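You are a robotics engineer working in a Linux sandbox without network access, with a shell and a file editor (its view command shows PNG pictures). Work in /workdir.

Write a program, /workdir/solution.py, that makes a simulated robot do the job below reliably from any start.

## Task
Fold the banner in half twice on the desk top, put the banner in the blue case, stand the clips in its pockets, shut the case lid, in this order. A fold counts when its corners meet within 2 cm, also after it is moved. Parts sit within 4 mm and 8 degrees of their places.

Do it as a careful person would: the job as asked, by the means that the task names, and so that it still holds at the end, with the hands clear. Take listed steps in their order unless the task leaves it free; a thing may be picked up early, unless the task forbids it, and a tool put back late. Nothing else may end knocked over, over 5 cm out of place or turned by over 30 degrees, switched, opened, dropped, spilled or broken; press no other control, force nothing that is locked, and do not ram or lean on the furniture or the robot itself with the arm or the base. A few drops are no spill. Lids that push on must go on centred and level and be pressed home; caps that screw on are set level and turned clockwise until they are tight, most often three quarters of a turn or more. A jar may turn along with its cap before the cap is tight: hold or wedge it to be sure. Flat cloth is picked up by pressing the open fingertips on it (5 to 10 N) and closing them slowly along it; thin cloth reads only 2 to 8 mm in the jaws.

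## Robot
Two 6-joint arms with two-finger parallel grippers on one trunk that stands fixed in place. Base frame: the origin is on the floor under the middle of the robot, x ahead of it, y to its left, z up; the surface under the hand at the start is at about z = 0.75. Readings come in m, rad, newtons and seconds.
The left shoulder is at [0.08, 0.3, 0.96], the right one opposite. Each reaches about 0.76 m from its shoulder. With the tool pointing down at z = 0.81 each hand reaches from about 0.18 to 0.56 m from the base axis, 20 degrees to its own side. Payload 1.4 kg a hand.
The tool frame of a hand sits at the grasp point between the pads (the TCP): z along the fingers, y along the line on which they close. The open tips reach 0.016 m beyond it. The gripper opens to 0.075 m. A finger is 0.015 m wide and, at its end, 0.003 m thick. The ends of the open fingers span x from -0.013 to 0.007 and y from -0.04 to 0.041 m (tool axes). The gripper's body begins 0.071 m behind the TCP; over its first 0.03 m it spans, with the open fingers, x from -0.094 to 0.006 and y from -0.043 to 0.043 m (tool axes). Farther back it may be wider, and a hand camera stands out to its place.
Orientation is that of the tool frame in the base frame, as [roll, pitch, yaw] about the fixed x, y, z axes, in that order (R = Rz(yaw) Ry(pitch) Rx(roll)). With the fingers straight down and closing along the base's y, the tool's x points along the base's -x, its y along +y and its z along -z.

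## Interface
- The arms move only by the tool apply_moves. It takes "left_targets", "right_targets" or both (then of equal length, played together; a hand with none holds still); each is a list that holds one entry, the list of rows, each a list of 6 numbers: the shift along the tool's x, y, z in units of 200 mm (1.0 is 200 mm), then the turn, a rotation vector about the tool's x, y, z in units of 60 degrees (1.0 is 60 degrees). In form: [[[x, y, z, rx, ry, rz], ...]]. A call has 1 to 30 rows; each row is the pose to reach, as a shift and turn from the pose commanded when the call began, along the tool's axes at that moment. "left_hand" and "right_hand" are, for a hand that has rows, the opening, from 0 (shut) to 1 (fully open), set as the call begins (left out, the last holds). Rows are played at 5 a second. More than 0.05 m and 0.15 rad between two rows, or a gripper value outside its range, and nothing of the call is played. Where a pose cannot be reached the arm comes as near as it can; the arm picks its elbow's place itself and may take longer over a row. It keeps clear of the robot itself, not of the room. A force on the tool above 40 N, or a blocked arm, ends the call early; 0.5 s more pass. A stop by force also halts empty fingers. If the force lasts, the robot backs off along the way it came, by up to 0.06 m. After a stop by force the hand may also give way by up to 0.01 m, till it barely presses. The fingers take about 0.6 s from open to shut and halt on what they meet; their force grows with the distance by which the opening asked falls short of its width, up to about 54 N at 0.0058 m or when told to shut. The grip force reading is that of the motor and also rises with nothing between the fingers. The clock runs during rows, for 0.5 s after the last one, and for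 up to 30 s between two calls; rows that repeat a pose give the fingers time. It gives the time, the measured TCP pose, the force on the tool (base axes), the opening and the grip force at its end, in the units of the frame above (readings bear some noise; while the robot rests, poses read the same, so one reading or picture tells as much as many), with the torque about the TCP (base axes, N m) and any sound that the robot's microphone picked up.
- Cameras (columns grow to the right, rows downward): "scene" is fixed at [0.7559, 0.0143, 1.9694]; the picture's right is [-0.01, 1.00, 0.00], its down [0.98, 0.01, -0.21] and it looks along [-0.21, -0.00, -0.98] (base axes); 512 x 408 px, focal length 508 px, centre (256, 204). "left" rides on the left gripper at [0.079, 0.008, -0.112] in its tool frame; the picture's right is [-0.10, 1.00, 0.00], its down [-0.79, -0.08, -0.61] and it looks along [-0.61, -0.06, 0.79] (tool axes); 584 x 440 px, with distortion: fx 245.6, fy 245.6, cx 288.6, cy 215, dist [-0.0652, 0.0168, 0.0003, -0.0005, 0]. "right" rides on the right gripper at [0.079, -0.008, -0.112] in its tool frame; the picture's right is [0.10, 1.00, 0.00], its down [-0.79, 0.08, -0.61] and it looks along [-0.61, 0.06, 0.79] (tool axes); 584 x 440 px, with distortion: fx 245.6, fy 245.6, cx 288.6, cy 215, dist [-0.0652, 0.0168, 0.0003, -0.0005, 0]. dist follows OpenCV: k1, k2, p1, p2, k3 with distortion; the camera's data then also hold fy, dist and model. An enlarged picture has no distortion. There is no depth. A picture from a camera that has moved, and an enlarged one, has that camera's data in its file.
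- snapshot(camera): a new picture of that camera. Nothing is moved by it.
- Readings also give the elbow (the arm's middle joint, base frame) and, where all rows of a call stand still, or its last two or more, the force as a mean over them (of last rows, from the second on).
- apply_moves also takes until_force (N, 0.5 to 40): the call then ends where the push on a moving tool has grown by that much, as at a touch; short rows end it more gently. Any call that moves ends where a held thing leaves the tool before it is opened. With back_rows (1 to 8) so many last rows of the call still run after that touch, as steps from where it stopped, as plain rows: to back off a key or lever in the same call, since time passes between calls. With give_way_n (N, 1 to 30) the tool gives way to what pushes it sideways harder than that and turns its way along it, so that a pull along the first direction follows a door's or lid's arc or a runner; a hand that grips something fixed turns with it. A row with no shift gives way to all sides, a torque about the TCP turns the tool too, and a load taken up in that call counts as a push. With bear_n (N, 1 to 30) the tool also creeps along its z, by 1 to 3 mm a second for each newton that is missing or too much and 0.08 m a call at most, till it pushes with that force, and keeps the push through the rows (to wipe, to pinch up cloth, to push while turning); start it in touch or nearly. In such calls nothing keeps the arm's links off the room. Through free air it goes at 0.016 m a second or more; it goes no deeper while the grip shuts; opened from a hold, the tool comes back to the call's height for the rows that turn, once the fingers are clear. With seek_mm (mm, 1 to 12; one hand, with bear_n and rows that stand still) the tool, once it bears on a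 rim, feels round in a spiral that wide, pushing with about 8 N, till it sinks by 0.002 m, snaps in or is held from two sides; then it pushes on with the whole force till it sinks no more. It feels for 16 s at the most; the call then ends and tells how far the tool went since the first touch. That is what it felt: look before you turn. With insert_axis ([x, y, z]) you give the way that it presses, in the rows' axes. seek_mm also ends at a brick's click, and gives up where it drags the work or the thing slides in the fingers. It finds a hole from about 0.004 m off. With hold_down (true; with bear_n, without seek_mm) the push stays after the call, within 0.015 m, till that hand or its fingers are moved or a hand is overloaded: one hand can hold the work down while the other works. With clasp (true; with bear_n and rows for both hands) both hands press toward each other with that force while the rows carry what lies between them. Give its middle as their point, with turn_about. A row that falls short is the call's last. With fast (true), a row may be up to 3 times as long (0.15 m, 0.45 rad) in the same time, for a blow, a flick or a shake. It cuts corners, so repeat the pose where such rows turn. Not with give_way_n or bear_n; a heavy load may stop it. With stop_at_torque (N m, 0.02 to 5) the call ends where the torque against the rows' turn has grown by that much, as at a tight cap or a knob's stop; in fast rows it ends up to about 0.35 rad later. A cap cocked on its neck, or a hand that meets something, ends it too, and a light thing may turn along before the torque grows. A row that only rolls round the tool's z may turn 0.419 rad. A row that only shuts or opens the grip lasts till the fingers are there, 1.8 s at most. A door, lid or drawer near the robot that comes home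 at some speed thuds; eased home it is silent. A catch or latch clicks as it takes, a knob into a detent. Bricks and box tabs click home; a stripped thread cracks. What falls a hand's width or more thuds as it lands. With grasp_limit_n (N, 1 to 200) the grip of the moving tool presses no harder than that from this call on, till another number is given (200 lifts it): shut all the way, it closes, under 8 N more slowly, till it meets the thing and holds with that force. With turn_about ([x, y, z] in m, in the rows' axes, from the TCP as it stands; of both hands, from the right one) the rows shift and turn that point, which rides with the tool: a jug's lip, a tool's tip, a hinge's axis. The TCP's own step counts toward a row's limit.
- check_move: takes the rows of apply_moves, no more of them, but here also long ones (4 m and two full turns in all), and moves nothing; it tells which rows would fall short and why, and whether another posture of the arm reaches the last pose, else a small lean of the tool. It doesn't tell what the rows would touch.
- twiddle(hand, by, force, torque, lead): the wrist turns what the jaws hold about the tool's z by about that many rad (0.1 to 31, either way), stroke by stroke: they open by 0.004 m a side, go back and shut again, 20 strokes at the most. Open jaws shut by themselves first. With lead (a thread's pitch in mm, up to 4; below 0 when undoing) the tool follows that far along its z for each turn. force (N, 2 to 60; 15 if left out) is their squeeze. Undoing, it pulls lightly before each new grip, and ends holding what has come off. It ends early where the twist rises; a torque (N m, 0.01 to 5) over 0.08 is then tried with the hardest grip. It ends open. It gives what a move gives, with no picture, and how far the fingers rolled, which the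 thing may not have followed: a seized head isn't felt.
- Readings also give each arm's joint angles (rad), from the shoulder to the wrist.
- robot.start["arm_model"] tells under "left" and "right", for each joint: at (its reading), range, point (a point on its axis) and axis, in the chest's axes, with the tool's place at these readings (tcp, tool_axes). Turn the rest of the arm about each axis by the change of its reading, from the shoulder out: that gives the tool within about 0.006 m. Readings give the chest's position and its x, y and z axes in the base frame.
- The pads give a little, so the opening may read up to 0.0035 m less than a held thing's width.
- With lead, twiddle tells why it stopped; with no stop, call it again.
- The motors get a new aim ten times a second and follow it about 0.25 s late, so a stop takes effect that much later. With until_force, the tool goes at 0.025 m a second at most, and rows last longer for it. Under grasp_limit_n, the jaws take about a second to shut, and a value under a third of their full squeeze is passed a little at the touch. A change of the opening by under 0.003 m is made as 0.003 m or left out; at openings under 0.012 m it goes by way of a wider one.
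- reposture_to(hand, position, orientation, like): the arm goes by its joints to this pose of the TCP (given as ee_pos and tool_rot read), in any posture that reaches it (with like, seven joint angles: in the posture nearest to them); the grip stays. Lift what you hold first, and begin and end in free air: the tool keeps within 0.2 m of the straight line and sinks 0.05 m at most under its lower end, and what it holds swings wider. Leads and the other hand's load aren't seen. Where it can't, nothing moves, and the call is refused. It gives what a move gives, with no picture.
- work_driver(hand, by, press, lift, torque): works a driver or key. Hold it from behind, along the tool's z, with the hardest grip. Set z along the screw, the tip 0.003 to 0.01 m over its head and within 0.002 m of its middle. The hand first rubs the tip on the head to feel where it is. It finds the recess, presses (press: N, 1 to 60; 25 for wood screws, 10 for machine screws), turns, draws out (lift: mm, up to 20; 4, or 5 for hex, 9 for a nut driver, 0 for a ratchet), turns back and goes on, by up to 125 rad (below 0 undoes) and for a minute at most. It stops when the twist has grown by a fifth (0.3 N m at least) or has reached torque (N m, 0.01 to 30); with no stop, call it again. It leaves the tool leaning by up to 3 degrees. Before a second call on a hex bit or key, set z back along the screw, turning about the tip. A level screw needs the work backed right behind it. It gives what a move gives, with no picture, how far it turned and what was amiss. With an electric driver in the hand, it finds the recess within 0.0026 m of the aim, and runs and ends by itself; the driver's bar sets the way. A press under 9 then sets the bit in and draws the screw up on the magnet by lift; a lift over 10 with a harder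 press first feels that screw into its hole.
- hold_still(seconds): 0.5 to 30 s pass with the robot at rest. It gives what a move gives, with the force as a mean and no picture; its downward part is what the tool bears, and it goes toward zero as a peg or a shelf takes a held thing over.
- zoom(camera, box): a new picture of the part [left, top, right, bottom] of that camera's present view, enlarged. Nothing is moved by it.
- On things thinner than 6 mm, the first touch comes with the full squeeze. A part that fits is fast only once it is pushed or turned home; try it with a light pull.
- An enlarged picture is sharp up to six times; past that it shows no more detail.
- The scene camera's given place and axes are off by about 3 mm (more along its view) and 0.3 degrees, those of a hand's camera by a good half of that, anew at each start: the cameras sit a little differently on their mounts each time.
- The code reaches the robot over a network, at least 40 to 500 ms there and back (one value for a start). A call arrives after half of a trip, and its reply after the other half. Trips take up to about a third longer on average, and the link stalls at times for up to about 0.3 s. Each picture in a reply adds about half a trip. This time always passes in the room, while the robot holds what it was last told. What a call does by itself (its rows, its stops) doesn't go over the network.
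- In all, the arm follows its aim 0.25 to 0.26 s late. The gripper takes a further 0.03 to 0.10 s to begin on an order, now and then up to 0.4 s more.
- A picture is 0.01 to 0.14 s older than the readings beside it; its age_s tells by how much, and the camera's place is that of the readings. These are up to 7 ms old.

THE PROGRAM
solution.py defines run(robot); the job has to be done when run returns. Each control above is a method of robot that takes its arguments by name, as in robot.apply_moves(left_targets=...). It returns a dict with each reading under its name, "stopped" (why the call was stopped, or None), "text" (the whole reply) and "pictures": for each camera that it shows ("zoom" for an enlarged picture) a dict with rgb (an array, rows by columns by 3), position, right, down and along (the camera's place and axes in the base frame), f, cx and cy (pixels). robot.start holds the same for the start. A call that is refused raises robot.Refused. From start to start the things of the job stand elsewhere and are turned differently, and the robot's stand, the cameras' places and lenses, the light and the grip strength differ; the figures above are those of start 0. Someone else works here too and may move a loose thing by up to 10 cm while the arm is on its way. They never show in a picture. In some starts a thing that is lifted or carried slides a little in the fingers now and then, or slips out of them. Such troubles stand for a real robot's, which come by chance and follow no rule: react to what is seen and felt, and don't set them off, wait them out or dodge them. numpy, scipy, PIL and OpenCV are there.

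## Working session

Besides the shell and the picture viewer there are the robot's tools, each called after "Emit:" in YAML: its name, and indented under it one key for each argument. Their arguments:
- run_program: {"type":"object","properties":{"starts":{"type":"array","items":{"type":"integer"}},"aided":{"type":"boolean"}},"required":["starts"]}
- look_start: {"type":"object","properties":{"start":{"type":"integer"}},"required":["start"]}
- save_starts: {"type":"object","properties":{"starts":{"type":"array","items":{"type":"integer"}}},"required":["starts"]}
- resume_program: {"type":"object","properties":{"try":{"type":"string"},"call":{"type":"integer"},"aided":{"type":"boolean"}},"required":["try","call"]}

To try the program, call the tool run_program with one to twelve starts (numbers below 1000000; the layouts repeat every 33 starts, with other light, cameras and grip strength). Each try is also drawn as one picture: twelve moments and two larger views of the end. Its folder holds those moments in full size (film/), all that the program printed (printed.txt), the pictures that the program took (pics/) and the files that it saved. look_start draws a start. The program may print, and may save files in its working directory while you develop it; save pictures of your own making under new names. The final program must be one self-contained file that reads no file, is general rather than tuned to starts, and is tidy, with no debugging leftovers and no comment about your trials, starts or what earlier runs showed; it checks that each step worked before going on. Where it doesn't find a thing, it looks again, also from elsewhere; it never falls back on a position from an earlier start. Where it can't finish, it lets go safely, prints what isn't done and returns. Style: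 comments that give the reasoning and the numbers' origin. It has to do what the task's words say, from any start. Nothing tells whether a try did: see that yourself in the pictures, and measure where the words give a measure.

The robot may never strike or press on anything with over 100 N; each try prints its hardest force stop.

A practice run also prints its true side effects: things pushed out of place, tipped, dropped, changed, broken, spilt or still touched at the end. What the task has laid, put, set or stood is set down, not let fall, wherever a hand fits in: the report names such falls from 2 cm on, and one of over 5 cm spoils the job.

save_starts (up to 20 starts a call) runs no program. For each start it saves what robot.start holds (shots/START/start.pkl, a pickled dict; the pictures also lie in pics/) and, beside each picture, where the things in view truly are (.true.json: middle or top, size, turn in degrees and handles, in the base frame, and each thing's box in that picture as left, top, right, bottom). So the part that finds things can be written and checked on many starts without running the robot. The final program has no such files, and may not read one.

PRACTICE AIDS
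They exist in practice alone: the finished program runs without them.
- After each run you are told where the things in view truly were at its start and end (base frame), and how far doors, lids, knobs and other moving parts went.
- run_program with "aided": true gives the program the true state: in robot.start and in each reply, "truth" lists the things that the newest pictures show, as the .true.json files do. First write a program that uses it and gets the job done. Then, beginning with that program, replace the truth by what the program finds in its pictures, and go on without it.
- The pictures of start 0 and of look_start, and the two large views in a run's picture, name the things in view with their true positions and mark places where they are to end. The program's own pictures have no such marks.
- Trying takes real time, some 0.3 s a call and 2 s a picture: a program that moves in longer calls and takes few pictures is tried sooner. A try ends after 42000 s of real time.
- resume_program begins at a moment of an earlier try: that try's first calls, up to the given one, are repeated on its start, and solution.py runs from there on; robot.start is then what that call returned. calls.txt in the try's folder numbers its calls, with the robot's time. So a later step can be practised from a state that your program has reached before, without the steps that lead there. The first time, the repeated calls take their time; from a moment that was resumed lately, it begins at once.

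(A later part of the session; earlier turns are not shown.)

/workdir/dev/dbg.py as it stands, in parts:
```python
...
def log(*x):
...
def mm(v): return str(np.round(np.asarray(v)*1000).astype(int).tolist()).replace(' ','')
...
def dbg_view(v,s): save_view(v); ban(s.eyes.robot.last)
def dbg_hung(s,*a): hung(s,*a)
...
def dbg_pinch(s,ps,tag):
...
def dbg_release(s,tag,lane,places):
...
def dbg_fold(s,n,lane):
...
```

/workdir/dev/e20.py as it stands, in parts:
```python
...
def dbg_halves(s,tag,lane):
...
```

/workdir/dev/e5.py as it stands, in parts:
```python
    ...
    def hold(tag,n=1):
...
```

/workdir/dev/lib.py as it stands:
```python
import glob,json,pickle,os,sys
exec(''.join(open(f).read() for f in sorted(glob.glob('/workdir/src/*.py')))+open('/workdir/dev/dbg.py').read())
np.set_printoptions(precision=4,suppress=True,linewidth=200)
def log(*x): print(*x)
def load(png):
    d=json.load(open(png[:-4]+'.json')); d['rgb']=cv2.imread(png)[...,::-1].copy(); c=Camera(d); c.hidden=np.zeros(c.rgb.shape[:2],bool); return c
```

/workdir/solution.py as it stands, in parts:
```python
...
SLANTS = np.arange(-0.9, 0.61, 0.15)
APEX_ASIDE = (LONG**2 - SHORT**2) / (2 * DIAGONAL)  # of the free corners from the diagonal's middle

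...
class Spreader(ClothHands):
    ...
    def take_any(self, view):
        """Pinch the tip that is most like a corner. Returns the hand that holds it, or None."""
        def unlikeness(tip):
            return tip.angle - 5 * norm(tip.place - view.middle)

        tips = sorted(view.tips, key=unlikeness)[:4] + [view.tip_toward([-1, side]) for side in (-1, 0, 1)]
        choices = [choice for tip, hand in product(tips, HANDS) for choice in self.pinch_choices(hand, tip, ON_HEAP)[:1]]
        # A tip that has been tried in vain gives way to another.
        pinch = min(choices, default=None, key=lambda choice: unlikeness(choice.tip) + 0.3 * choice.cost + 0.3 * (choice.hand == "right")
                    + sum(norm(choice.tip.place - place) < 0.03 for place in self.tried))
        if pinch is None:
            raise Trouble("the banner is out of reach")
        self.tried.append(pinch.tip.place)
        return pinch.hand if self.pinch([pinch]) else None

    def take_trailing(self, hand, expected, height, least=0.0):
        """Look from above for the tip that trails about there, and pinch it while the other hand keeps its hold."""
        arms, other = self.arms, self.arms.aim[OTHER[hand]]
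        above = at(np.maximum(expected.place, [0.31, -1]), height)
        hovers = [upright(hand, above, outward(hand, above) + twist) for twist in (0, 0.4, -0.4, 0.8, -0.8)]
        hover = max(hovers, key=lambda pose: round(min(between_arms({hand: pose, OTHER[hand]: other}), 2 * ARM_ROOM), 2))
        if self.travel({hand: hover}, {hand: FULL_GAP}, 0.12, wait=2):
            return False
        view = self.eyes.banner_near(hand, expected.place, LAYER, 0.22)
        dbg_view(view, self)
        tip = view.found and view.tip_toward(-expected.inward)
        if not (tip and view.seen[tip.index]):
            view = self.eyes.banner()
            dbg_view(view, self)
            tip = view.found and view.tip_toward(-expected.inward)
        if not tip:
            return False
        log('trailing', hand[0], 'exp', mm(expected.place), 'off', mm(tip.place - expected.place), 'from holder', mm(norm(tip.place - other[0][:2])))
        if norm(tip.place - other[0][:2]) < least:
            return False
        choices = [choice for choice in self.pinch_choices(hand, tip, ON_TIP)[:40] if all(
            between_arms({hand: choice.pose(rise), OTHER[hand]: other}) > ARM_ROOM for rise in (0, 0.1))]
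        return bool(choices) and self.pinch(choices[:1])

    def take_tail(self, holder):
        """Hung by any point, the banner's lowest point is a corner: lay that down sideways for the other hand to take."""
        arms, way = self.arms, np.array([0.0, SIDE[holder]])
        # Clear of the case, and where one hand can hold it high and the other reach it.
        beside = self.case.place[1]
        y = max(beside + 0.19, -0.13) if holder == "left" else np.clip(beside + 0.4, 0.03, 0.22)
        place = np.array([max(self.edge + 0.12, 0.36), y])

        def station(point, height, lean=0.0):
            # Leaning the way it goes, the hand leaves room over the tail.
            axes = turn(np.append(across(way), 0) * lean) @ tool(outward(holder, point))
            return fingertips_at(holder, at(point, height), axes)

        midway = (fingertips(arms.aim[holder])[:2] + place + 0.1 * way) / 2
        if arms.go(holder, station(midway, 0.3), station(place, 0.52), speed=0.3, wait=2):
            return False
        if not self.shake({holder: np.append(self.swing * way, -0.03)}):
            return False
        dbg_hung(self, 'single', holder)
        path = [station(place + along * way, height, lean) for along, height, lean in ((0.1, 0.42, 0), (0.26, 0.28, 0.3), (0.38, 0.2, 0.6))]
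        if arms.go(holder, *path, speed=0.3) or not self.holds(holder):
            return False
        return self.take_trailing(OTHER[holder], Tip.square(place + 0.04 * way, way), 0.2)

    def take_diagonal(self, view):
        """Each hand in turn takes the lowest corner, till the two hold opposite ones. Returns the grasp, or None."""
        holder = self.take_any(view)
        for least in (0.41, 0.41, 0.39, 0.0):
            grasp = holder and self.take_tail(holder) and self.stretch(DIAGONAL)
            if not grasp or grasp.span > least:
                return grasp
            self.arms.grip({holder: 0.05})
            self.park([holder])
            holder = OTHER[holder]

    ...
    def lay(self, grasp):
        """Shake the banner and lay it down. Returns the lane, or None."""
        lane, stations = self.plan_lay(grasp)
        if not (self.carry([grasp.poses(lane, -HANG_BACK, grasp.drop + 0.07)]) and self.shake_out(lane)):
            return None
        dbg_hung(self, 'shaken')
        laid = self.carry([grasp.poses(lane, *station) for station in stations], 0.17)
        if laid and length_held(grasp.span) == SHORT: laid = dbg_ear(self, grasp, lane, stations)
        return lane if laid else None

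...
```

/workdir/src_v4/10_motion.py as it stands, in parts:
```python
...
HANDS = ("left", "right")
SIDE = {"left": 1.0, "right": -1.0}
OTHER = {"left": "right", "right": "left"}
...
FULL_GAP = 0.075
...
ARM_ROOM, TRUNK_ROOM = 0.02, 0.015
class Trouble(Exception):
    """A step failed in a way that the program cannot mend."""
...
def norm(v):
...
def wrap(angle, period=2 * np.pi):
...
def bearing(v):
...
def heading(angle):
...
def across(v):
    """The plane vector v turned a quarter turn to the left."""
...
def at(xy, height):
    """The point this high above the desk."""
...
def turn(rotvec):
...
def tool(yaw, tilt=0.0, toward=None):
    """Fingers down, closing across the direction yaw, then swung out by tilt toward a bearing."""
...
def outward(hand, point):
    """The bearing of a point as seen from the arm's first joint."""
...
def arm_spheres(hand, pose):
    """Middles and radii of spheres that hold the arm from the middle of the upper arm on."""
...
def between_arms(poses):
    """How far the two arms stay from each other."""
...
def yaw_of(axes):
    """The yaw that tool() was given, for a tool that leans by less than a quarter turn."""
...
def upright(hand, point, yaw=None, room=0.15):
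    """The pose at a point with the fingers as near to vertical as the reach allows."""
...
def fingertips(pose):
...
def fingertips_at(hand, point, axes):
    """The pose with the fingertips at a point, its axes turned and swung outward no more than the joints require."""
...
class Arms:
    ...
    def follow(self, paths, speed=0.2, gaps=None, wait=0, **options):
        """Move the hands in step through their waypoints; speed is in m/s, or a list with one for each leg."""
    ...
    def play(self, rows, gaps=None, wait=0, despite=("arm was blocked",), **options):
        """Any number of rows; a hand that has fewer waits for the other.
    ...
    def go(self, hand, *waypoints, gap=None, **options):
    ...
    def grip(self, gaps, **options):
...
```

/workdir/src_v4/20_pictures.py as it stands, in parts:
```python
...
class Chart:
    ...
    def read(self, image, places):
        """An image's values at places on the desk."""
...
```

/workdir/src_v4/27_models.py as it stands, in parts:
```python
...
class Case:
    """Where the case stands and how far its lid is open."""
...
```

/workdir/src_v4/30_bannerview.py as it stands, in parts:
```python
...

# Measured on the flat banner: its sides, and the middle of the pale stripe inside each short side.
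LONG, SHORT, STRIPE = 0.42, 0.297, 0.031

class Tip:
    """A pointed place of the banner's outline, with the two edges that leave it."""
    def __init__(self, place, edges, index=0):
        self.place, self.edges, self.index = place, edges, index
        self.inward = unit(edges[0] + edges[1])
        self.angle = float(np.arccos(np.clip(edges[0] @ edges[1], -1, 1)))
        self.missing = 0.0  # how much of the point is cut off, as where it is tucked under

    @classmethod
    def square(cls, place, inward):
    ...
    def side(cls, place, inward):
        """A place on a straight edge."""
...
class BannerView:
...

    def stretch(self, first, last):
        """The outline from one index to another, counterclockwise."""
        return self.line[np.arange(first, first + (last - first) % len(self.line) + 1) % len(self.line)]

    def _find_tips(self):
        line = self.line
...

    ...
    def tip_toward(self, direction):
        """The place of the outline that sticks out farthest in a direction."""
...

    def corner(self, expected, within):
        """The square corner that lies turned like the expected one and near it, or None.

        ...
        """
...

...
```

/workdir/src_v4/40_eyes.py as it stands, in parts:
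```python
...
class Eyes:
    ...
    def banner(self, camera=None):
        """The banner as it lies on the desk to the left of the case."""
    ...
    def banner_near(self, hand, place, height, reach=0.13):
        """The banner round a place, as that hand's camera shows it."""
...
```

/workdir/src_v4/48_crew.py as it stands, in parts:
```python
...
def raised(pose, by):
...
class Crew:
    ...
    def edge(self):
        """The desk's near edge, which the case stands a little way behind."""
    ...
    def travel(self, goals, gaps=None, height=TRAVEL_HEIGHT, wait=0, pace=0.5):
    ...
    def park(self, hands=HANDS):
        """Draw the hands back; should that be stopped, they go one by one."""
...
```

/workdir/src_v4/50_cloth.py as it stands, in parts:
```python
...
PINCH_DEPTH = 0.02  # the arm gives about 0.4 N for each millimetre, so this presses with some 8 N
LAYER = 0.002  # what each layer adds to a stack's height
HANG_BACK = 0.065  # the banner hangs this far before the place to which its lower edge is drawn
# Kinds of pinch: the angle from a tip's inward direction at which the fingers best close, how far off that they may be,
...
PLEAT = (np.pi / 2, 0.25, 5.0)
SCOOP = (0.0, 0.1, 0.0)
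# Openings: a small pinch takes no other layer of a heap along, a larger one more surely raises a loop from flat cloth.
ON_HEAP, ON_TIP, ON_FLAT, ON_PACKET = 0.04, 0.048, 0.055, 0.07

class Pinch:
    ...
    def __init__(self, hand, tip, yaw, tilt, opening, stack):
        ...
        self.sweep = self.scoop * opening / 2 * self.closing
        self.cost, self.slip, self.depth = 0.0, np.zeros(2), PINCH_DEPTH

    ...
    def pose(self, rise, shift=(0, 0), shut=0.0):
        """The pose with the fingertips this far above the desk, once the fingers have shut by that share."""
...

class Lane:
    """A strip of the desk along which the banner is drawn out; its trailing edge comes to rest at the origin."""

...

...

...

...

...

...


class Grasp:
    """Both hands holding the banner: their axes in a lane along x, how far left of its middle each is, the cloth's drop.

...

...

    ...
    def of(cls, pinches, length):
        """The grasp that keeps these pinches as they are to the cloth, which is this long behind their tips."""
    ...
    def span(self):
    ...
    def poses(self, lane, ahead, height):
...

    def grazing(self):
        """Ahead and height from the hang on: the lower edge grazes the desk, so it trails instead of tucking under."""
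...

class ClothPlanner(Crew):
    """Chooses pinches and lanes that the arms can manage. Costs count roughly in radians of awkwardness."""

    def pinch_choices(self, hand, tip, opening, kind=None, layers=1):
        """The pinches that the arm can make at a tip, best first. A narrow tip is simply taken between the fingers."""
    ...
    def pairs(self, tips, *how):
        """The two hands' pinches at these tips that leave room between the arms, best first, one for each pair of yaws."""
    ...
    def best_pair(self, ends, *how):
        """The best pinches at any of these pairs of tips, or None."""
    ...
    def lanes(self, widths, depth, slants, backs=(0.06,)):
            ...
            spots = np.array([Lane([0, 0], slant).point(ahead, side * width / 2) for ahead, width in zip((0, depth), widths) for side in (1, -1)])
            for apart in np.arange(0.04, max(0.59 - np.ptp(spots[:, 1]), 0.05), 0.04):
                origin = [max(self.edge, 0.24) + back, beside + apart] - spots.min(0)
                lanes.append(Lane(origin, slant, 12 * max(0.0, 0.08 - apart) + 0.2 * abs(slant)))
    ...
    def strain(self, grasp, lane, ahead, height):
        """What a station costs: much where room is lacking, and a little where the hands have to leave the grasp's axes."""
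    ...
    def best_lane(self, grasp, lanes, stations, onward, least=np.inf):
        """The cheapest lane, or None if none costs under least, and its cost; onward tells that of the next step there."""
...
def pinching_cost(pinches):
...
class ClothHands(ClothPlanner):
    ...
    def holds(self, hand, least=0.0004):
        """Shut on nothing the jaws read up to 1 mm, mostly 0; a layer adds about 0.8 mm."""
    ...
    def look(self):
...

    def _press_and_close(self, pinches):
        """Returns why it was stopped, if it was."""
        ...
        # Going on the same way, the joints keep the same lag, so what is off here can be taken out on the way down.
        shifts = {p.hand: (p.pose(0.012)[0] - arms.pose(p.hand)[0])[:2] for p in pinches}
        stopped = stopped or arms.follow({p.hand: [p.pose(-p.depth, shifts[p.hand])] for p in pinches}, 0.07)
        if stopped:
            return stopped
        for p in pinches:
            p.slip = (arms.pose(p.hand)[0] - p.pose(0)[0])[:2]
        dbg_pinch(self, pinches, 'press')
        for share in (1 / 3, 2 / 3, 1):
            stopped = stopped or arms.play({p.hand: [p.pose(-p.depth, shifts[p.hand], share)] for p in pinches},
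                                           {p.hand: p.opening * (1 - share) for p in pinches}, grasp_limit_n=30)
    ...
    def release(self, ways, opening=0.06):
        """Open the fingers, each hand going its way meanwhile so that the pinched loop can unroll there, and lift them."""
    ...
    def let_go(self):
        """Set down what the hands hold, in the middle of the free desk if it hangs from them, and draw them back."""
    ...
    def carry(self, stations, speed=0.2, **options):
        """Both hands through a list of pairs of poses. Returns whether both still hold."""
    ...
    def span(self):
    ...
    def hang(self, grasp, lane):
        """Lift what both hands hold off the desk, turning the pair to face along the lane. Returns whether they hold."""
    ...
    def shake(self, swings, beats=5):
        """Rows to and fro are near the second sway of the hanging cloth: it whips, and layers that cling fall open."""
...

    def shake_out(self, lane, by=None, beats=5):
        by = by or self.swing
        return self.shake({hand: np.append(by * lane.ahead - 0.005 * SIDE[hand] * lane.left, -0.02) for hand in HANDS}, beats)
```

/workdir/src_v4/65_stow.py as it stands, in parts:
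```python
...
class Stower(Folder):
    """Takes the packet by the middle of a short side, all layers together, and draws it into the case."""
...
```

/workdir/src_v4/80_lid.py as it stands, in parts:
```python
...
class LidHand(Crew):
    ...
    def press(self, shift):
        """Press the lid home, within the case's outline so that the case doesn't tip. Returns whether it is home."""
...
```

```bash
cd /workdir; python3 - <<'E'
import re
p='src/30_bannerview.py'; s=open(p).read()
i=s.index("    def corner(self, expected, within):")
s=s[:i]+'''    def lack(self, place):
        """How far the banner falls short of a place."""
        return max(0.0, -cv2.pointPolygonTest(self.line.astype(np.float32), tuple(map(float, place)), True))


class Lane:
    """A strip of the desk along which the banner is drawn out; its trailing edge comes to rest at the origin."""

    def __init__(self, origin, slant, cost=0.0):
        self.origin, self.slant, self.cost = np.array(origin), slant, cost
        self.ahead, self.left = heading(slant), across(heading(slant))

    @classmethod
    def behind(cls, tips):
        """The lane that starts at an end of the banner, given as its left and right tip."""
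        return cls((tips[0].place + tips[1].place) / 2, bearing(tips[0].place - tips[1].place) - np.pi / 2)

    def point(self, ahead, left=0.0):
        return self.origin + ahead * self.ahead + left * self.left

    def local(self, way):
        return np.stack([way @ self.ahead, way @ self.left], -1)

    def sides(self, ahead, width):
        """The places that far ahead on the left and the right edge of a cloth in the lane."""
        return [Tip.side(self.point(ahead, side * width / 2), -side * self.left) for side in (1, -1)]

    def ends(self, depth, left=0.0):
        """The places on the far and the near edge of a cloth in the lane."""
        return [Tip.side(self.point(depth, left), -self.ahead), Tip.side(self.point(0, left), self.ahead)]

    def corners(self, ahead, width):
        """The left and the right corner at the near end of a rectangle in the lane, or at its end that far ahead."""
        inward = -self.ahead if ahead else self.ahead
        return [Tip.square(tip.place, inward + tip.inward) for tip in self.sides(ahead, width)]


class Sheet(Lane):
    """The rectangle that fits most of the banner's outline, as a lane of about the given slant."""

    def __init__(self, view, slant):
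        self.view, line = view, view.line
        slant += wrap(np.radians(cv2.minAreaRect(line.astype(np.float32))[2]) - slant, np.pi / 2)
        local = Lane([0, 0], slant).local(line)
        shares = 2 * (local - local.min(0)) / np.ptp(local, axis=0) - 1
        # Each side is fitted to its middle four fifths, as the corners are most often curled.
        sides = [(axis, (sign * shares[:, axis] > 0.5) & (np.abs(shares[:, 1 - axis]) < 0.8) | (sign * shares[:, axis] > 0.999))
                 for axis, sign in product((0, 1), (-1, 1))]

        def misses(numbers):
            turned = Lane([0, 0], numbers[0]).local(line)
            return np.concatenate([turned[on, axis] - offset for (axis, on), offset in zip(sides, numbers[1:])])

        guess = [slant] + [np.median(local[on, axis]) for axis, on in sides]
        slant, near, far, right, left = least_squares(misses, guess, loss="cauchy", f_scale=0.003).x
        super().__init__(Lane([0, 0], slant).point(near, (left + right) / 2), slant)
        self.depth, self.width = far - near, left - right
        # The whole outline's extent, in which a layer that sticks out shows.
        self.extent = np.ptp(self.local(line), axis=0)
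        self.cut = max(view.lack(tip.place) for ahead in (0, self.depth) for tip in self.corners(ahead, self.width))
        log('sheet', mm(self.origin), round(slant, 2), 'size', mm([self.depth, self.width]), 'extent', mm(self.extent), 'lack', mm([view.lack(tip.place) for ahead in (0, self.depth) for tip in self.corners(ahead, self.width)]), 'A', round(view.area, 3))
'''
s=s.replace('''# Measured on the flat banner: its sides, and the middle of the pale stripe inside each short side.
LONG, SHORT, STRIPE = 0.42, 0.297, 0.031''','''LONG, SHORT = 0.42, 0.297  # the banner's sides, measured where it lay flat''')
s=s.replace("        self.missing = 0.0  # how much of the point is cut off, as where it is tucked under\n","")
i=s.index("    def stretch(self, first, last):"); j=s.index("    def _find_tips")
s=s[:i]+s[j:]
open(p,'w').write(s)

p='src/50_cloth.py'; s=open(p).read()
i=s.index("class Lane:"); j=s.index("class Grasp:")
s=s[:i]+s[j:]
i=s.index("    def grazing(self):"); j=s.index("\nclass ClothPlanner")
s=s[:i].rstrip()+"\n\n"+s[j:]
s=s.replace("SCOOP = (0.0, 0.1, 0.0)\n","SCOOP = (0.0, 0.1, 0.0)\nSTROKE = (0.0, 0.45, 2.0)\n")
s=s.replace("for apart in np.arange(0.04, max(0.59 - np.ptp(spots[:, 1]), 0.05), 0.04):","for apart in np.arange(0.025, max(0.59 - np.ptp(spots[:, 1]), 0.05), 0.03):")
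s=s.replace("origin = [max(self.edge, 0.24) + back,","origin = [max(self.edge, 0.23) + back,")
s=s.replace('''    def shake_out(self, lane, by=None, beats=5):
        by = by or self.swing
''','''    def shake_out(self, lane, by=SWING, beats=5):
''')
s=s.replace("HANG_BACK = 0.065 ","SWING = 0.115  # of a shake: about the longest row that the arm takes\nHANG_BACK = 0.065 ")
# hover compensation including z
s=s.replace('''        shifts = {p.hand: (p.pose(0.012)[0] - arms.pose(p.hand)[0])[:2] for p in pinches}
        stopped = stopped or arms.follow({p.hand: [p.pose(-p.depth, shifts[p.hand])] for p in pinches}, 0.07)
''','''        for p in pinches:
            lag = p.pose(0.012)[0] - arms.pose(p.hand)[0]
            p.shift, p.depth = lag[:2], depth - min(lag[2], 0)
        return stopped or arms.follow({p.hand: [p.pose(-p.depth, p.shift)] for p in pinches}, 0.07)
''')
open(p,'w').write(s)
E
grep -n "_press_and_close" -A28 src/50_cloth.py | sed -n 30,75p; grep -h "pinch [lr]" runs/026_start{5,7,10}/log.txt | cut -c1-150 | head -24
```

```text
220-                                           {p.hand: p.opening * (1 - share) for p in pinches}, grasp_limit_n=30)
221-            # Cloth that shifts between closing fingers is reported as lost; whether it is shows in the end.
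222-            stopped = None if "left the tool" in (stopped or "") else stopped
223-        dbg_pinch(self, pinches, 'shut')
224-        arms.follow({p.hand: [p.pose(0.025, shut=1)] for p in pinches}, 0.12, {p.hand: 0 for p in pinches}, wait=1,
225-                    despite=("left the tool", "arm was blocked"))
226-        dbg_pinch(self, pinches, 'up')
227-        return stopped
228-
229-    def release(self, ways, opening=0.06):
230-        """Open the fingers, each hand going its way meanwhile so that the pinched loop can unroll there, and lift them."""
231-        arms, starts = self.arms, dict(self.arms.aim)
232-        for share in (0.5, 1):
[86.1|328] pinch l [432,-27] ang 33 yaw -15 tilt 0.3 askew 90  press 2,4,5 shut 0,11,5 up -2,0,18 gap 0.0017
[114.9|588] pinch r [489,-25] ang 83 yaw 149 tilt 0.0 askew 11  press 1,-1,2 shut 21,-5,2 up 22,-0,22 gap 0.0014
[157.8|947] pinch l [443,-32] ang 100 yaw -100 tilt 0.1 askew 0  press -1,-1,5 shut 33,-8,5 up 26,1,23 gap 0.0017
[215.8|1330] pinch l [478,115] ang 180 yaw -88 tilt 0.0 askew 90  press -0,1,3 shut -2,-1,2 up 2,0,18 gap 0.002
[215.8|1335] pinch r [491,-174] ang 180 yaw 92 tilt 0.0 askew 90  press 0,2,1 shut 1,-1,1 up -2,0,20 gap 0.002
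[277.4|1840] pinch r [561,-133] ang 180 yaw 127 tilt 0.0 askew 79  press 0,-2,2 shut 4,-5,2 up -3,-0,17 gap 0.0017
[312.5|2137] pinch r [486,-203] ang 180 yaw 10 tilt 0.0 askew 0  press 2,-1,4 shut 9,-7,2 up 37,-4,21 gap 0.0031
[90.6|336] pinch l [455,161] ang 22 yaw -24 tilt 0.0 askew 90  press 0,2,-2 shut 7,-3,-1 up 3,3,20 gap 0.003
[116.8|588] pinch r [547,98] ang 102 yaw 27 tilt 0.8 askew 0  press 1,-8,9 shut 19,-24,11 up 14,-4,14 gap 0.0017
[156.6|929] pinch l [372,134] ang 100 yaw -101 tilt 0.0 askew 0  press -1,-1,-1 shut 29,0,-1 up 27,1,23 gap 0.002
[222.3|1362] pinch l [436,220] ang 180 yaw 99 tilt 0.0 askew 90  press -0,1,-3 shut -3,4,-3 up -2,3,25 gap 0.002
[222.3|1365] pinch r [483,-68] ang 180 yaw 99 tilt 0.0 askew 90  press -2,-2,4 shut -0,-0,3 up -8,-5,36 gap 0.0007
[235.3|1491] pinch r [483,-68] ang 180 yaw 99 tilt 0.0 askew 90  press -4,-2,4 shut -2,-1,3 up -7,-4,30 gap 0.002
[291.0|1937] pinch r [494,-11] ang 180 yaw 103 tilt 0.5 askew 90  press 1,2,8 shut -1,4,7 up 7,4,41 gap 0.0
[109.1|447] pinch l [598,113] ang 61 yaw 1 tilt 0.5 askew 0  press -1,-8,1 shut 11,-18,3 up 17,2,17 gap 0.0022
[138.5|713] pinch r [411,45] ang 34 yaw 94 tilt 0.1 askew 90  press 2,1,2 shut 1,0,2 up 1,-3,27 gap 0.002
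[179.6|1081] pinch l [453,96] ang 85 yaw 23 tilt 0.0 askew 0  press -2,0,-2 shut 29,4,-1 up 20,1,19 gap 0.002
[228.1|1545] pinch l [397,127] ang 102 yaw -90 tilt 0.0 askew 0  press -3,6,-1 shut 30,-2,-1 up 27,-1,25 gap 0.0021
[281.6|1951] pinch l [309,255] ang 73 yaw 6 tilt 0.0 askew 45  press -0,-3,-0 shut 2,-1,-1 up 17,-3,23 gap 0.0
[294.9|2041] pinch l [309,255] ang 73 yaw 6 tilt 0.0 askew 45  press -1,-3,-1 shut 18,-0,-1 up 29,7,26 gap 0.0022
[324.2|2347] pinch r [400,-36] ang 85 yaw -41 tilt 0.0 askew 0  press 2,0,1 shut 31,0,1 up 26,-2,23 gap 0.0017
[372.4|2765] pinch l [462,172] ang 109 yaw -106 tilt 0.0 askew 0  press 0,0,-1 shut 32,2,-2 up 23,2,21 gap 0.0021
```

```bash
cd /workdir; python3 - <<'E'
p='src/50_cloth.py'; s=open(p).read()
i=s.index("    def _press_and_close(self, pinches):"); j=s.index("    def release(self, ways")
s=s[:i]+'''    def press(self, pinches, depth, shut=0.0):
        """Press the fingertips down from just above. Returns why it was stopped, if it was."""
        arms = self.arms
        stopped = arms.follow({p.hand: [p.pose(0.014, shut=shut)] for p in pinches}, 0.1, wait=1)
        for p in pinches:
            # Going on the same way, the joints keep the same lag, so what is off here can be taken out on the way down.
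            lag = p.pose(0.014, shut=shut)[0] - arms.pose(p.hand)[0]
            p.shift, p.depth = lag[:2], depth - min(lag[2], 0)
        return stopped or arms.follow({p.hand: [p.pose(-p.depth, p.shift, shut)] for p in pinches}, 0.07)

    def slide_fingers(self, pinches, shares):
        """Shut the pressing fingers by each of these shares in turn. Returns why it was stopped, if it was."""
        for share in shares:
            stopped = self.arms.play({p.hand: [p.pose(-p.depth, p.shift, share)] for p in pinches},
                                     {p.hand: p.opening * (1 - share) for p in pinches}, grasp_limit_n=30)
            # Cloth that shifts between the fingers is reported as lost; whether it is shows in the end.
            if stopped and "left the tool" not in stopped:
                return stopped
        return None

    def _press_and_close(self, pinches):
        arms, stopped = self.arms, self.press(pinches, PINCH_DEPTH)
        if stopped:
            return stopped
        for p in pinches:
            p.slip = (arms.pose(p.hand)[0] - p.pose(0)[0])[:2]
        dbg_pinch(self, pinches, 'press')
        stopped = self.slide_fingers(pinches, (1 / 3, 2 / 3, 1))
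        dbg_pinch(self, pinches, 'shut')
        arms.follow({p.hand: [p.pose(0.025, shut=1)] for p in pinches}, 0.12, {p.hand: 0 for p in pinches}, wait=1,
                    despite=("left the tool", "arm was blocked"))
        dbg_pinch(self, pinches, 'up')
        return stopped

'''+s[j:]
s=s.replace("self.cost, self.slip, self.depth = 0.0, np.zeros(2), PINCH_DEPTH","self.cost, self.slip, self.shift, self.depth = 0.0, np.zeros(2), np.zeros(2), 0.0")
open(p,'w').write(s)
E
cat > src/55_spread.py <<'E'
# ---------------------------------------------------------------------------------------------
# Spreading the banner out
# ---------------------------------------------------------------------------------------------

DIAGONAL = np.hypot(LONG, SHORT)
GRIP_INSET = 0.02  # a pinched corner is held about this far in
DROPS = {LONG: SHORT - GRIP_INSET, DIAGONAL: LONG * SHORT / DIAGONAL}
APEX_ASIDE = (LONG**2 - SHORT**2) / (2 * DIAGONAL)  # of the free corners from the diagonal's middle
BEAM_X = 0.163  # the front of the beam that carries the arms


def length_held(span):
    """Which of the banner's lengths is taken to lie between hands that have it taut this far apart."""
    return DIAGONAL if span > LONG - 0.01 else LONG


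class Spreader(ClothHands):
    """Opens the heap out: by a corner, then by the diagonal, then by a long side.

    Each time the banner is hung and laid down again, the part that hung lowest trails behind, smooth and easy to take.
    """

    def take_any(self, view):
        """Pinch the tip that is most like a corner. Returns the hand that holds it, or None."""
        def unlikeness(tip):
            return tip.angle - 5 * norm(tip.place - view.middle)

        tips = sorted(view.tips, key=unlikeness)[:4] + [view.tip_toward([-1, side]) for side in (-1, 0, 1)]
        choices = [choice for tip, hand in product(tips, HANDS) for choice in self.pinch_choices(hand, tip, ON_HEAP)[:1]]
        # A tip that has been tried in vain gives way to another.
        pinch = min(choices, default=None, key=lambda choice: unlikeness(choice.tip) + 0.3 * choice.cost + 0.3 * (choice.hand == "right")
                    + sum(norm(choice.tip.place - place) < 0.03 for place in self.tried))
        if pinch is None:
            raise Trouble("the banner is out of reach")
        self.tried.append(pinch.tip.place)
        return pinch.hand if self.pinch([pinch]) else None

    def take_trailing(self, hand, expected):
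        """Pinch the corner that trails about there, while the other hand keeps its hold. Returns whether that worked."""
        other = self.arms.aim[OTHER[hand]]

        def unlikeness(tip):
            return 10 * norm(tip.place - expected.place) + abs(wrap(bearing(tip.inward) - bearing(expected.inward))) + max(tip.angle - 1.7, 0)

        def tip_in(view):
            dbg_view(view, self)
            tips = view.tips + [view.tip_toward(-expected.inward)] if view.found else []
            return min((tip for tip in tips if view.seen[tip.index] and unlikeness(tip) < 2.4), key=unlikeness, default=None)

        self.park([hand])
        tip = tip_in(self.eyes.banner())
        if tip is None:
            # The arm that holds may hide it from the scene camera.
            above = at(np.maximum(expected.place - [0.03, 0], [0.29, -1]), 0.2)
            hovers = [upright(hand, above, outward(hand, above) + twist) for twist in (0, 0.4, -0.4, 0.8, -0.8)]
            hover = max(hovers, key=lambda pose: round(min(between_arms({hand: pose, OTHER[hand]: other}), 2 * ARM_ROOM), 2))
            if not self.travel({hand: hover}, {hand: FULL_GAP}, 0.12, wait=2):
                tip = tip_in(self.eyes.banner_near(hand, expected.place, LAYER, 0.22))
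        if tip is None:
            return False
        log('trailing', hand[0], 'exp', mm(expected.place), 'off', mm(tip.place - expected.place), 'from holder', mm(norm(tip.place - other[0][:2])), round(unlikeness(tip), 1))
        choices = [choice for choice in self.pinch_choices(hand, tip, ON_TIP)[:40] if all(
            between_arms({hand: choice.pose(rise), OTHER[hand]: other}) > ARM_ROOM for rise in (0, 0.1))]
        return bool(choices) and self.pinch(choices[:1])

    def take_tail(self, holder):
        """Hung by any point, the banner's lowest point is a corner: lay that down sideways for the other hand to take."""
        arms, way = self.arms, np.array([0.0, SIDE[holder]])
        # Clear of the case, and where one hand can hold it high and the other reach it.
        beside = self.case.place[1]
        y = max(beside + 0.19, -0.13) if holder == "left" else np.clip(beside + 0.4, 0.03, 0.22)
        place = np.array([max(self.edge + 0.12, 0.36), y])

        def station(point, height, lean=0.0):
            # Leaning the way it goes, the hand leaves room over the tail.
            axes = turn(np.append(across(way), 0) * lean) @ tool(outward(holder, point))
            return fingertips_at(holder, at(point, height), axes)

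        midway = (fingertips(arms.aim[holder])[:2] + place + 0.1 * way) / 2
        if arms.go(holder, station(midway, 0.3), station(place, 0.53), speed=0.3, wait=2):
            return False
        if not self.shake({holder: np.append(SWING * way, -0.03)}):
            return False
        dbg_hung(self, 'single', holder)
        path = [station(place + along * way, height, lean) for along, height, lean in ((0.1, 0.42, 0), (0.26, 0.28, 0.3), (0.38, 0.2, 0.6))]
        if arms.go(holder, *path, speed=0.3) or not self.holds(holder):
            return False
        return self.take_trailing(OTHER[holder], Tip.square(place + 0.04 * way, way))

    def hanging_lane(self):
        """Where the banner can hang and be shaken clear of the case and of the robot."""
        return Lane([max(self.edge + 0.07, 0.31), max(self.case.place[1] + 0.39, 0.0)], 0.0)

    def stretch(self, span):
        """Lift the banner with both hands, this far apart, and draw it taut. Returns the grasp, or None."""
        arms, lane = self.arms, self.hanging_lane()
        slant = bearing(arms.aim["left"][0] - arms.aim["right"][0]) - np.pi / 2
        # Hands that point nearly along their arms take least room; a twisted grip does no harm at this stage.
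        axes = {hand: tool(np.clip(wrap(yaw_of(arms.aim[hand][1]) - slant) + 0.4 * SIDE[hand], -0.7, 0.7) - 0.4 * SIDE[hand])
                for hand in HANDS}

        def grasp(span):
            return Grasp(axes, {hand: SIDE[hand] * span / 2 for hand in HANDS}, DROPS[length_held(span)])

        if not self.hang(grasp(span), lane):
            return None
        # The arms are soft: where the hands no longer follow, the cloth is taut.
        while span < DIAGONAL and span - self.span() < 0.022:
            span += 0.025
            if not self.carry([grasp(span).poses(lane, -HANG_BACK, DROPS[LONG] + 0.06)], 0.1):
                return None
        log('taut', mm(self.span() - 0.008)); dbg_hung(self, 'taut')
        return grasp(self.span() - 0.008)

    def take_diagonal(self, holder):
        """Each hand in turn takes the lowest corner, till the two hold opposite ones.

        Returns the grasp, or None, and the hand that took its corner last.
        """
        # Good holds on the diagonal measured 0.46 to 0.49 m; in the end a worse one will do.
        for least in (0.45, 0.44, 0.41, 0.0):
            grasp = self.take_tail(holder) and self.stretch(0.33)
            if not grasp or grasp.span > least:
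                return grasp, OTHER[holder]
            self.arms.grip({holder: 0.05})
            self.park([holder])
            holder = OTHER[holder]

    def ease_when_flat(self, lane):
        """What it costs to smooth the banner and to take it for the first fold where it lies in a lane."""
        corners = [tip for ahead in (0, SHORT) for tip in lane.corners(ahead, LONG)]
        strokes = [self.pinch_choices(hand, tip, FULL_GAP, STROKE)[:1] for hand, tip in zip(2 * HANDS, corners)]
        return 0.3 * sum(map(pinching_cost, strokes)) + pinching_cost(self.best_pair([lane.ends(SHORT)], ON_FLAT, PLEAT))

    def plan_lay(self, grasp):
        """The best lane in which to lay the banner down, away from the robot."""
        held, backs = length_held(grasp.span), (0.035, 0.06, 0.085)
        if held == LONG and self.flat_lane:
            return self.flat_lane
        lanes = self.lanes((held, held), grasp.drop, [0.0], backs)
        lane, cost = self.best_lane(grasp, lanes, [(grasp.drop, 0.012)], self.ease_when_flat if held == LONG else lambda lane: 0)
        log('lane', mm(lane.origin), round(lane.slant, 2), 'cost', round(cost, 1))
        self.flat_lane = lane if held == LONG else self.flat_lane
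        return lane

    def lay(self, grasp):
        """Shake the banner and lay it down. Returns the lane, or None.

        Its lower edge goes down between the robot and the desk and is drawn up over the desk's edge,
        which opens corners that are bent under.
        """
        lane, drop = self.plan_lay(grasp), grasp.drop
        aloft = Lane([self.hanging_lane().origin[0], lane.origin[1]], 0.0)
        if not (self.carry([grasp.poses(aloft, -HANG_BACK, drop + 0.07)]) and self.shake_out(aloft)):
            return None
        dbg_hung(self, 'shaken')
        brink = self.edge - lane.origin[0]
        gap = brink - min((self.edge - BEAM_X) * 0.6, 0.05)
        stations = [(gap, drop - 0.08), (brink + 0.05, drop - 0.11), (0.6 * drop, 0.07), (drop - 0.035, 0.03), (drop, 0.012)]
        laid = (self.carry([grasp.poses(lane, gap, drop + 0.04)], 0.12, wait=5)
                and self.carry([grasp.poses(lane, *station) for station in stations], [0.12, 0.12, 0.15, 0.12, 0.08]))
        return lane if laid else None

    def lay_by_long_side(self, grasp, keeper):
        """Where the hands hold the diagonal, the keeper keeps its corner and the other hand takes the one next to it."""
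        lane = grasp and self.lay(grasp)
        if lane and length_held(grasp.span) == DIAGONAL:
            hand = OTHER[keeper]
            self.release({hand: 0.6 * lane.ahead}, 0.05)
            grasp = self.take_trailing(hand, Tip.square(lane.point(0, SIDE[hand] * APEX_ASIDE), lane.ahead)) and self.stretch(0.27)
            lane = grasp and self.lay(grasp)
        if lane:
            self.release(dict.fromkeys(HANDS, 0.6 * lane.ahead), 0.05)
        self.let_go()

    def near_corners(self, view):
        """The best pinches at two tips that may well be the ends of a long side, or None."""
        tips = [view.tip_toward([-1.0, 0.8 * side]) for side in (1, -1)]
        apart = norm(tips[0].place - tips[1].place)
        log('near', mm([tip.place for tip in tips]), mm(apart), [round(np.degrees(tip.angle)) for tip in tips], 'A', round(view.area, 3))
        return self.best_pair([tips], ON_TIP, *self.corner_kind) if LONG - 0.1 < apart < LONG + 0.02 and view.area > 0.55 * LONG * SHORT else None

    def stroke(self, strokes):
        """A pinch in reverse: the inner fingertip holds the cloth down while the outer one slides out over its edge."""
        self.park([hand for hand in HANDS if hand not in [stroke.hand for stroke in strokes]])
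        stopped = (self.travel({p.hand: p.pose(0.045, shut=1) for p in strokes}, {p.hand: 0 for p in strokes}, 0.1, wait=1)
                   or self.press(strokes, 0.014, 1.0) or self.slide_fingers(strokes, (0.75, 0.5, 0.25, 0)))
        self.arms.follow({p.hand: [raised(self.arms.aim[p.hand], 0.06)] for p in strokes}, 0.15)
        return stopped

    def smooth(self, sheet):
        """Stroke out the corners, and the places of the far edge, that are curled up or folded over."""
        def short_of(tip):
            # What is folded over reaches as far in as it is lacking; the stroke starts before that.
            lack = sheet.view.lack(tip.place)
            tip.place = tip.place + np.clip(2 * lack - 0.053, -0.008, 0.035) * tip.inward
            return lack > 0.006

        rows = [sheet.corners(SHORT, LONG), [sheet.ends(SHORT, side * LONG / 6)[0] for side in (1, -1)], sheet.corners(0, LONG)]
        for tips in rows:
            tips = list(filter(short_of, tips))
            both = len(tips) == 2 and self.best_pair([tips], FULL_GAP, STROKE, -1)
            singles = [[choice for hand in HANDS for choice in self.pinch_choices(hand, tip, FULL_GAP, STROKE, -1)[:1]] for tip in tips]
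            for strokes in [both] if both else [[min(choices, key=lambda choice: choice.cost)] for choices in singles if choices]:
                log('stroke', [(p.hand[0], mm(p.tip.place), round(np.degrees(p.yaw)), p.tilt) for p in strokes])
                self.stroke(strokes)

    @staticmethod
    def is_flat(sheet):
        """Whether the banner shows its whole size and four square corners; a turned-in corner lacks 14 mm or more."""
        return sheet.cut < 0.009 and np.abs([sheet.depth - SHORT, sheet.width - LONG]).max() < 0.012

    def spread(self, rounds, make_room):
        """Returns the sheet once the banner lies flat with a long side toward the robot, or None."""
        repeats, self.tried = 0, []
        for _ in range(rounds):
            view = self.look()
            pair = repeats < 4 and self.near_corners(view)
            repeats = repeats + 1 if pair else 0
            log('ROUND', 'edge' if pair else 'diagonal')
            if pair:
                self.lay_by_long_side(self.pinch(pair) and self.stretch(norm(pair[0].anchor - pair[1].anchor) - 0.02), "right")
            else:
                holder = self.take_any(self.look() if make_room() else view)
                self.lay_by_long_side(*(self.take_diagonal(holder) if holder else (None, None)))
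            for again in (True, True, False):
                sheet = Sheet(self.look(), 0.0)
                if self.is_flat(sheet):
                    return sheet
                if not again or sheet.view.area < 0.8 * LONG * SHORT or sheet.width < LONG - 0.03:
                    break
                self.smooth(sheet)
        return None
E
cat > src/60_fold.py <<'E'
# ---------------------------------------------------------------------------------------------
# Folding
# ---------------------------------------------------------------------------------------------

OVERDRAW = 0.03  # the folded banner is drawn on by this much once it lies, which pulls it straight


def draping(grasp):
    """Ahead and height from the hang till the crease is down. The lower edges graze the desk, so they trail instead of tucking under."""
    drop = grasp.drop
    return [(-0.05 - OVERDRAW, drop + 0.03), (-0.01 - OVERDRAW, drop - 0.015), (0.5 * drop, 0.45 * drop), (drop - 0.015, 0.025), (drop, 0.012)]


class Folder(Spreader):
    """Each fold: pinch a pleat at both ends of its line and lift it, so that both halves hang down alike, then lay them down.

    The corners are never gripped: they hang free and trail side by side.
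    """

    def plan_fold(self, tips, length, layers, slants, onward):
        """The best pinches at these ends of the fold's line and the lane to lay the banner in, or None."""
        lanes = self.lanes([norm(tips[0].place - tips[1].place)] * 2, length / 2, slants, (0.02, 0.06, 0.1))
        best, least, onward = None, np.inf, lru_cache(None)(onward)
        for pinches in islice(self.pairs(tips, ON_FLAT, PLEAT, layers), 6):
            grasp = Grasp.of(pinches, (length - ON_FLAT) / 2)
            stations, own = draping(grasp), pinching_cost(pinches)
            lane, cost = self.best_lane(grasp, lanes, [stations[-1], stations[0]], onward, least - own)
            if lane:
                best, least = (pinches, lane), cost + own
        log('plan', best and ([(mm(p.tip.place), round(np.degrees(p.yaw)), p.tilt) for p in best[0]], mm(best[1].origin), round(best[1].slant, 2)), round(least, 1))
        return best

    def drape(self, pinches, length, lane, beats):
        """Hang the banner from these pinches and lay it down in the lane. Returns whether it was held all the while."""
        grasp = Grasp.of(pinches, (length - ON_FLAT) / 2)
        grasp.lifts = dict.fromkeys(HANDS, 0.0)
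        if not self.hang(grasp, Lane(lane.point(-0.015), lane.slant)):
            return False
        dbg_halves(self, 'hung', lane)
        if not (self.shake_out(lane, 0.07, beats) if beats else self.carry([self.arms.aim], wait=4)):
            return False
        dbg_halves(self, 'shaken', lane)
        if not self.carry([grasp.poses(lane, *station) for station in draping(grasp)], 0.1):
            return False
        dbg_release(self, 'down', lane, None)
        self.release(dict.fromkeys(HANDS, lane.ahead), 0.04)
        return True

    def fold(self, tips, length, layers, slants, onward):
        """Fold the banner, which is this long, along the line between two tips. Returns it as a sheet, or None."""
        pinches, lane = self.plan_fold(tips, length, layers, slants, onward) or (None, None)
        folded = pinches and self.pinch(pinches, flat=True) and self.drape(pinches, length, lane, self.beats if layers == 1 else 0)
        self.let_go()
        sheet = folded and Sheet(self.look(), lane.slant)
        if not (sheet and dbg_fold(self, layers, sheet)): return None
        return sheet

    def fold_once(self, sheet):
        """Short side onto short side, with the crease toward the case."""
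        def onward(lane):
            return pinching_cost(self.best_pair([lane.ends(LONG / 2)[::-1]], ON_FLAT, PLEAT, 2))

        return self.fold(sheet.ends(sheet.depth), LONG, 1, np.arange(-2.0, -0.7, 0.2), onward)

    def packet_pinch(self, tip):
        """The right hand's best pinch at the middle of the packet's side, with the packet to the fingers' left, or None."""
        return next((p for p in self.pinch_choices("right", tip, ON_PACKET, SCOOP, 4) if p.closing @ across(heading(p.yaw)) > 0), None)

    def fold_again(self, strip):
        """One end of the strip onto the other."""
        def onward(lane):
            pinch = self.packet_pinch(lane.sides(SHORT / 4, LONG / 2)[1])
            return pinching_cost(pinch and [pinch])

        return self.fold(strip.ends(strip.depth)[::-1], SHORT, 2, np.arange(-0.6, 0.61, 0.2), onward)
E
cat > dev/feas2.py <<'E'
import os,time
os.environ["OMP_NUM_THREADS"]=os.environ["OPENBLAS_NUM_THREADS"]="1"
exec(open('/workdir/dev/lib.py').read())
from types import SimpleNamespace as NS
def one(c):
    global log
    out=[]; log=lambda *x:out.append(' '.join(map(str,x)))
    case=Case(c[1],c[0],0); s=Stower(NS(),NS(case=case,first_case=case)); t=time.time(); s.flat_lane=None
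    g=Grasp({h:tool(-0.3*SIDE[h]) for h in HANDS},{h:SIDE[h]*.185 for h in HANDS},DROPS[LONG])
    lane=s.plan_lay(g); t1=time.time(); lane.depth=SHORT
    b=s.edge-lane.origin[0]; gap=b-min((s.edge-BEAM_X)*.6,.05)
    out[-1]+=' strain '+str([round(float(s.strain(g,lane,*st)),1) for st in ((gap,g.drop+.04),(gap,g.drop-.08),(g.drop,.012))])+' strokes '+str([round(float(pinching_cost(s.pinch_choices(h,t,FULL_GAP,STROKE)[:1])),1) for h,t in zip(3*HANDS,lane.corners(0,LONG)+lane.corners(SHORT,LONG)+[lane.ends(SHORT,k*LONG/6)[0] for k in(1,-1)])])
    def fold(tips,length,layers,slants,onward):
        p=s.plan_fold(tips,length,layers,slants,onward)
        if p: p[1].depth=length/2; return p[1]
    s.fold=fold
    l=s.fold_once(lane); t2=time.time()
    if l: s.fold_again(l)
    return f"{c} cpu {t1-t:.0f} {t2-t1:.0f} {time.time()-t2:.0f} "+'\n  '.join(out)
from multiprocessing import Pool
for r in Pool(2).map(one,[(-.515,.435),(-.465,.485),(-.315,.435),(-.265,.385),(-.265,.485),(-.215,.435),(-.215,.485),(-.165,.385),(-.165,.435),(-.115,.435)],1): print(r)
E
nproc; time python3 dev/feas2.py
```

```text
2
(-0.515, 0.435) cpu 2 3 0 lane [345,-32] 0.0 cost 6.2 strain [0.2, 0.0, 1.2] strokes [0.2, 0.2, 1.3, 1.0, 2.4, 2.5]
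  plan ([('[642,-32]', -11, 0.75), ('[345,-32]', 0, 0.75)], '[418,127]', np.float64(-1.2)) 5.6
  plan ([('[418,127]', -69, 0.15), ('[495,-68]', -69, -0.2)], '[280,-167]', np.float64(0.0)) 1.2
(-0.465, 0.485) cpu 2 8 1 lane [345,18] 0.0 cost 5.2 strain [0.1, 0.0, 1.2] strokes [0.2, 0.2, 1.0, 1.0, 2.5, 2.4]
  plan ([('[642,18]', 0, 0.75), ('[345,18]', 0, 0.75)], '[476,130]', np.float64(-1.4)) 6.0
  plan ([('[476,130]', -80, 0.15), ('[512,-77]', -80, -0.2)], '[351,-119]', np.float64(0.2)) 1.4
(-0.315, 0.435) cpu 2 7 1 lane [295,168] 0.0 cost 3.9 strain [0.2, 0.0, 0.9] strokes [0.1, 0.3, 0.8, 1.0, 0.3, 2.4]
  plan ([('[592,168]', 0, 0.75), ('[295,168]', 180, -0.2)], '[426,280]', np.float64(-1.4)) 5.3
  plan ([('[426,280]', -80, 0), ('[462,73]', 100, 0.6)], '[321,24]', np.float64(0.4)) 1.8
(-0.265, 0.385) cpu 2 7 2 lane [290,158] 0.0 cost 3.5 strain [0.2, 0.0, 0.8] strokes [0.1, 0.3, 0.5, 1.3, 0.3, 2.4]
  plan ([('[587,158]', 0, 0.6), ('[290,158]', 180, -0.2)], '[396,210]', np.float64(-1.4)) 4.7
  plan ([('[396,210]', 100, -0.2), ('[432,3]', 100, 0.15)], '[330,113]', np.float64(0.0)) 1.5
(-0.265, 0.485) cpu 1 13 2 lane [345,188] 0.0 cost 5.9 strain [0.2, 0.0, 1.5] strokes [0.1, 0.3, 1.4, 1.9, 2.0, 10.0]
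  plan ([('[642,188]', 0, 0.6), ('[345,188]', 11, 0.75)], '[476,150]', np.float64(-1.4)) 6.3
  plan ([('[476,150]', -80, 0), ('[512,-57]', 100, 0.45)], '[370,53]', np.float64(0.0)) 1.5
(-0.215, 0.435) cpu 2 10 2 lane [345,208] 0.0 cost 9.9 strain [0.2, 0.0, 2.5] strokes [0.1, 0.3, 1.4, 10.0, 2.0, 10.0]
  plan ([('[642,208]', 0, 0.6), ('[345,208]', 11, 0.75)], '[418,217]', np.float64(-1.2)) 8.3
  plan ([('[418,217]', -69, 0), ('[495,22]', 100, 0.45)], '[360,103]', np.float64(0.0)) 2.4
(-0.215, 0.485) cpu 1 12 1 lane [345,208] 0.0 cost 8.0 strain [0.1, 0.0, 2.9] strokes [0.1, 0.3, 1.4, 2.3, 2.0, 10.0]
  plan ([('[642,208]', 0, 0.6), ('[345,208]', 11, 0.75)], '[476,170]', np.float64(-1.4)) 9.8
  plan ([('[476,170]', -80, 0), ('[512,-37]', 100, 0.45)], '[330,103]', np.float64(0.0)) 1.5
(-0.165, 0.385) cpu 2 0 0 lane [265,288] 0.0 cost 11.6 strain [0.2, 0.0, 1.1] strokes [0.0, 0.3, 0.4, 1.2, 0.3, 10.0]
  plan None inf
(-0.165, 0.435) cpu 1 0 0 lane [295,288] 0.0 cost 12.3 strain [0.2, 0.0, 1.4] strokes [0.0, 0.3, 0.8, 1.9, 0.3, 10.0]
  plan None inf
(-0.115, 0.435) cpu 1 0 0 lane [295,338] 0.0 cost 15.4 strain [0.2, 0.0, 1.7] strokes [0.0, 0.4, 1.8, 10.0, 0.4, 10.0]
  plan None inf
real	0m47.054s
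user	1m25.375s
sys	0m0.121s
```

```bash
cd /workdir; cat > /tmp/r.py <<'E'
exec(open('/workdir/dev/lib.py').read())
from types import SimpleNamespace as NS
names=['el','f1','f2','f3','wr','mot','w','g','b+','b-','k+','k-','t+','t-','st','cam','up']
def worst(poses):
    (l,lr),(r,rr)=(arm_spheres(h,poses[h]) for h in HANDS); D=np.linalg.norm(l[:,None]-r,axis=-1)-lr[:,None]-rr; i,j=np.unravel_index(D.argmin(),D.shape); return f'{1000*D.min():.0f}({names[i]},{names[j]})'
for cy,cx,o in ((-.315,.435,(.295,.08)),(-.315,.435,(.295,.168)),(-.115,.435,(.295,.25)),(-.515,.435,(.295,0))):
    case=Case(cx,cy,0); s=Stower(NS(),NS(case=case,first_case=case)); lane=Lane(o,0); T=lane.ends(SHORT)
    ch=[s.pinch_choices(h,t,ON_FLAT,PLEAT) for h,t in zip(HANDS,T)]
    print(o,[[(round(np.degrees(p.yaw)),p.tilt) for p in c[:7]] for c in ch])
    for p in ch[0][:2]: print('   ',[worst({'left':p.pose(0),'right':q.pose(0)}) for q in ch[1][:7]])
E
python3 /tmp/r.py
```

```text
(0.295, 0.08) [[(0, 0.45), (0, 0.6), (0, 0.75), (-11, 0.45), (11, 0.45), (-11, 0.6), (11, 0.6)], [(0, 0), (0, 0.15), (0, -0.2), (11, 0), (-11, 0), (169, 0), (11, 0.15)]]
    ['-15(f2,wr)', '7(f2,wr)', '-29(f3,wr)', '-23(f2,wr)', '-6(f2,wr)', '18(el,wr)', '4(f1,wr)']
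    ['-20(f2,wr)', '-5(f2,wr)', '-49(f3,wr)', '-28(f2,wr)', '-10(f3,wr)', '25(f1,wr)', '-7(f2,wr)']
(0.295, 0.168) [[(0, 0.3), (0, 0.45), (0, 0.6), (0, 0.75), (-11, 0.3), (11, 0.3), (-11, 0.45)], [(180, -0.2), (169, 0), (169, -0.2)]]
    ['7(up,wr)', '-13(el,wr)', '-6(up,wr)']
    ['20(up,wr)', '9(el,wr)', '8(up,wr)']
(0.295, 0.25) [[(0, 0.3), (0, 0.45), (0, 0.6), (0, 0.75), (-11, 0.3), (11, 0.3), (-11, 0.45)], []]
    []
    []
(0.295, 0) [[(0, 0.6), (0, 0.75), (-11, 0.6), (11, 0.6), (-11, 0.75), (11, 0.75)], [(0, 0), (0, 0.15), (0, -0.2), (0, -0.4), (11, 0), (-11, 0), (169, 0)]]
    ['-9(f3,wr)', '2(f3,mot)', '-43(f3,wr)', '-57(wr,wr)', '-18(f2,wr)', '-4(f3,mot)', '36(cam,cam)']
    ['-25(f3,wr)', '-20(f3,mot)', '-48(f3,wr)', '-87(wr,wr)', '-33(f3,wr)', '-24(wr,mot)', '25(f2,wr)']
```

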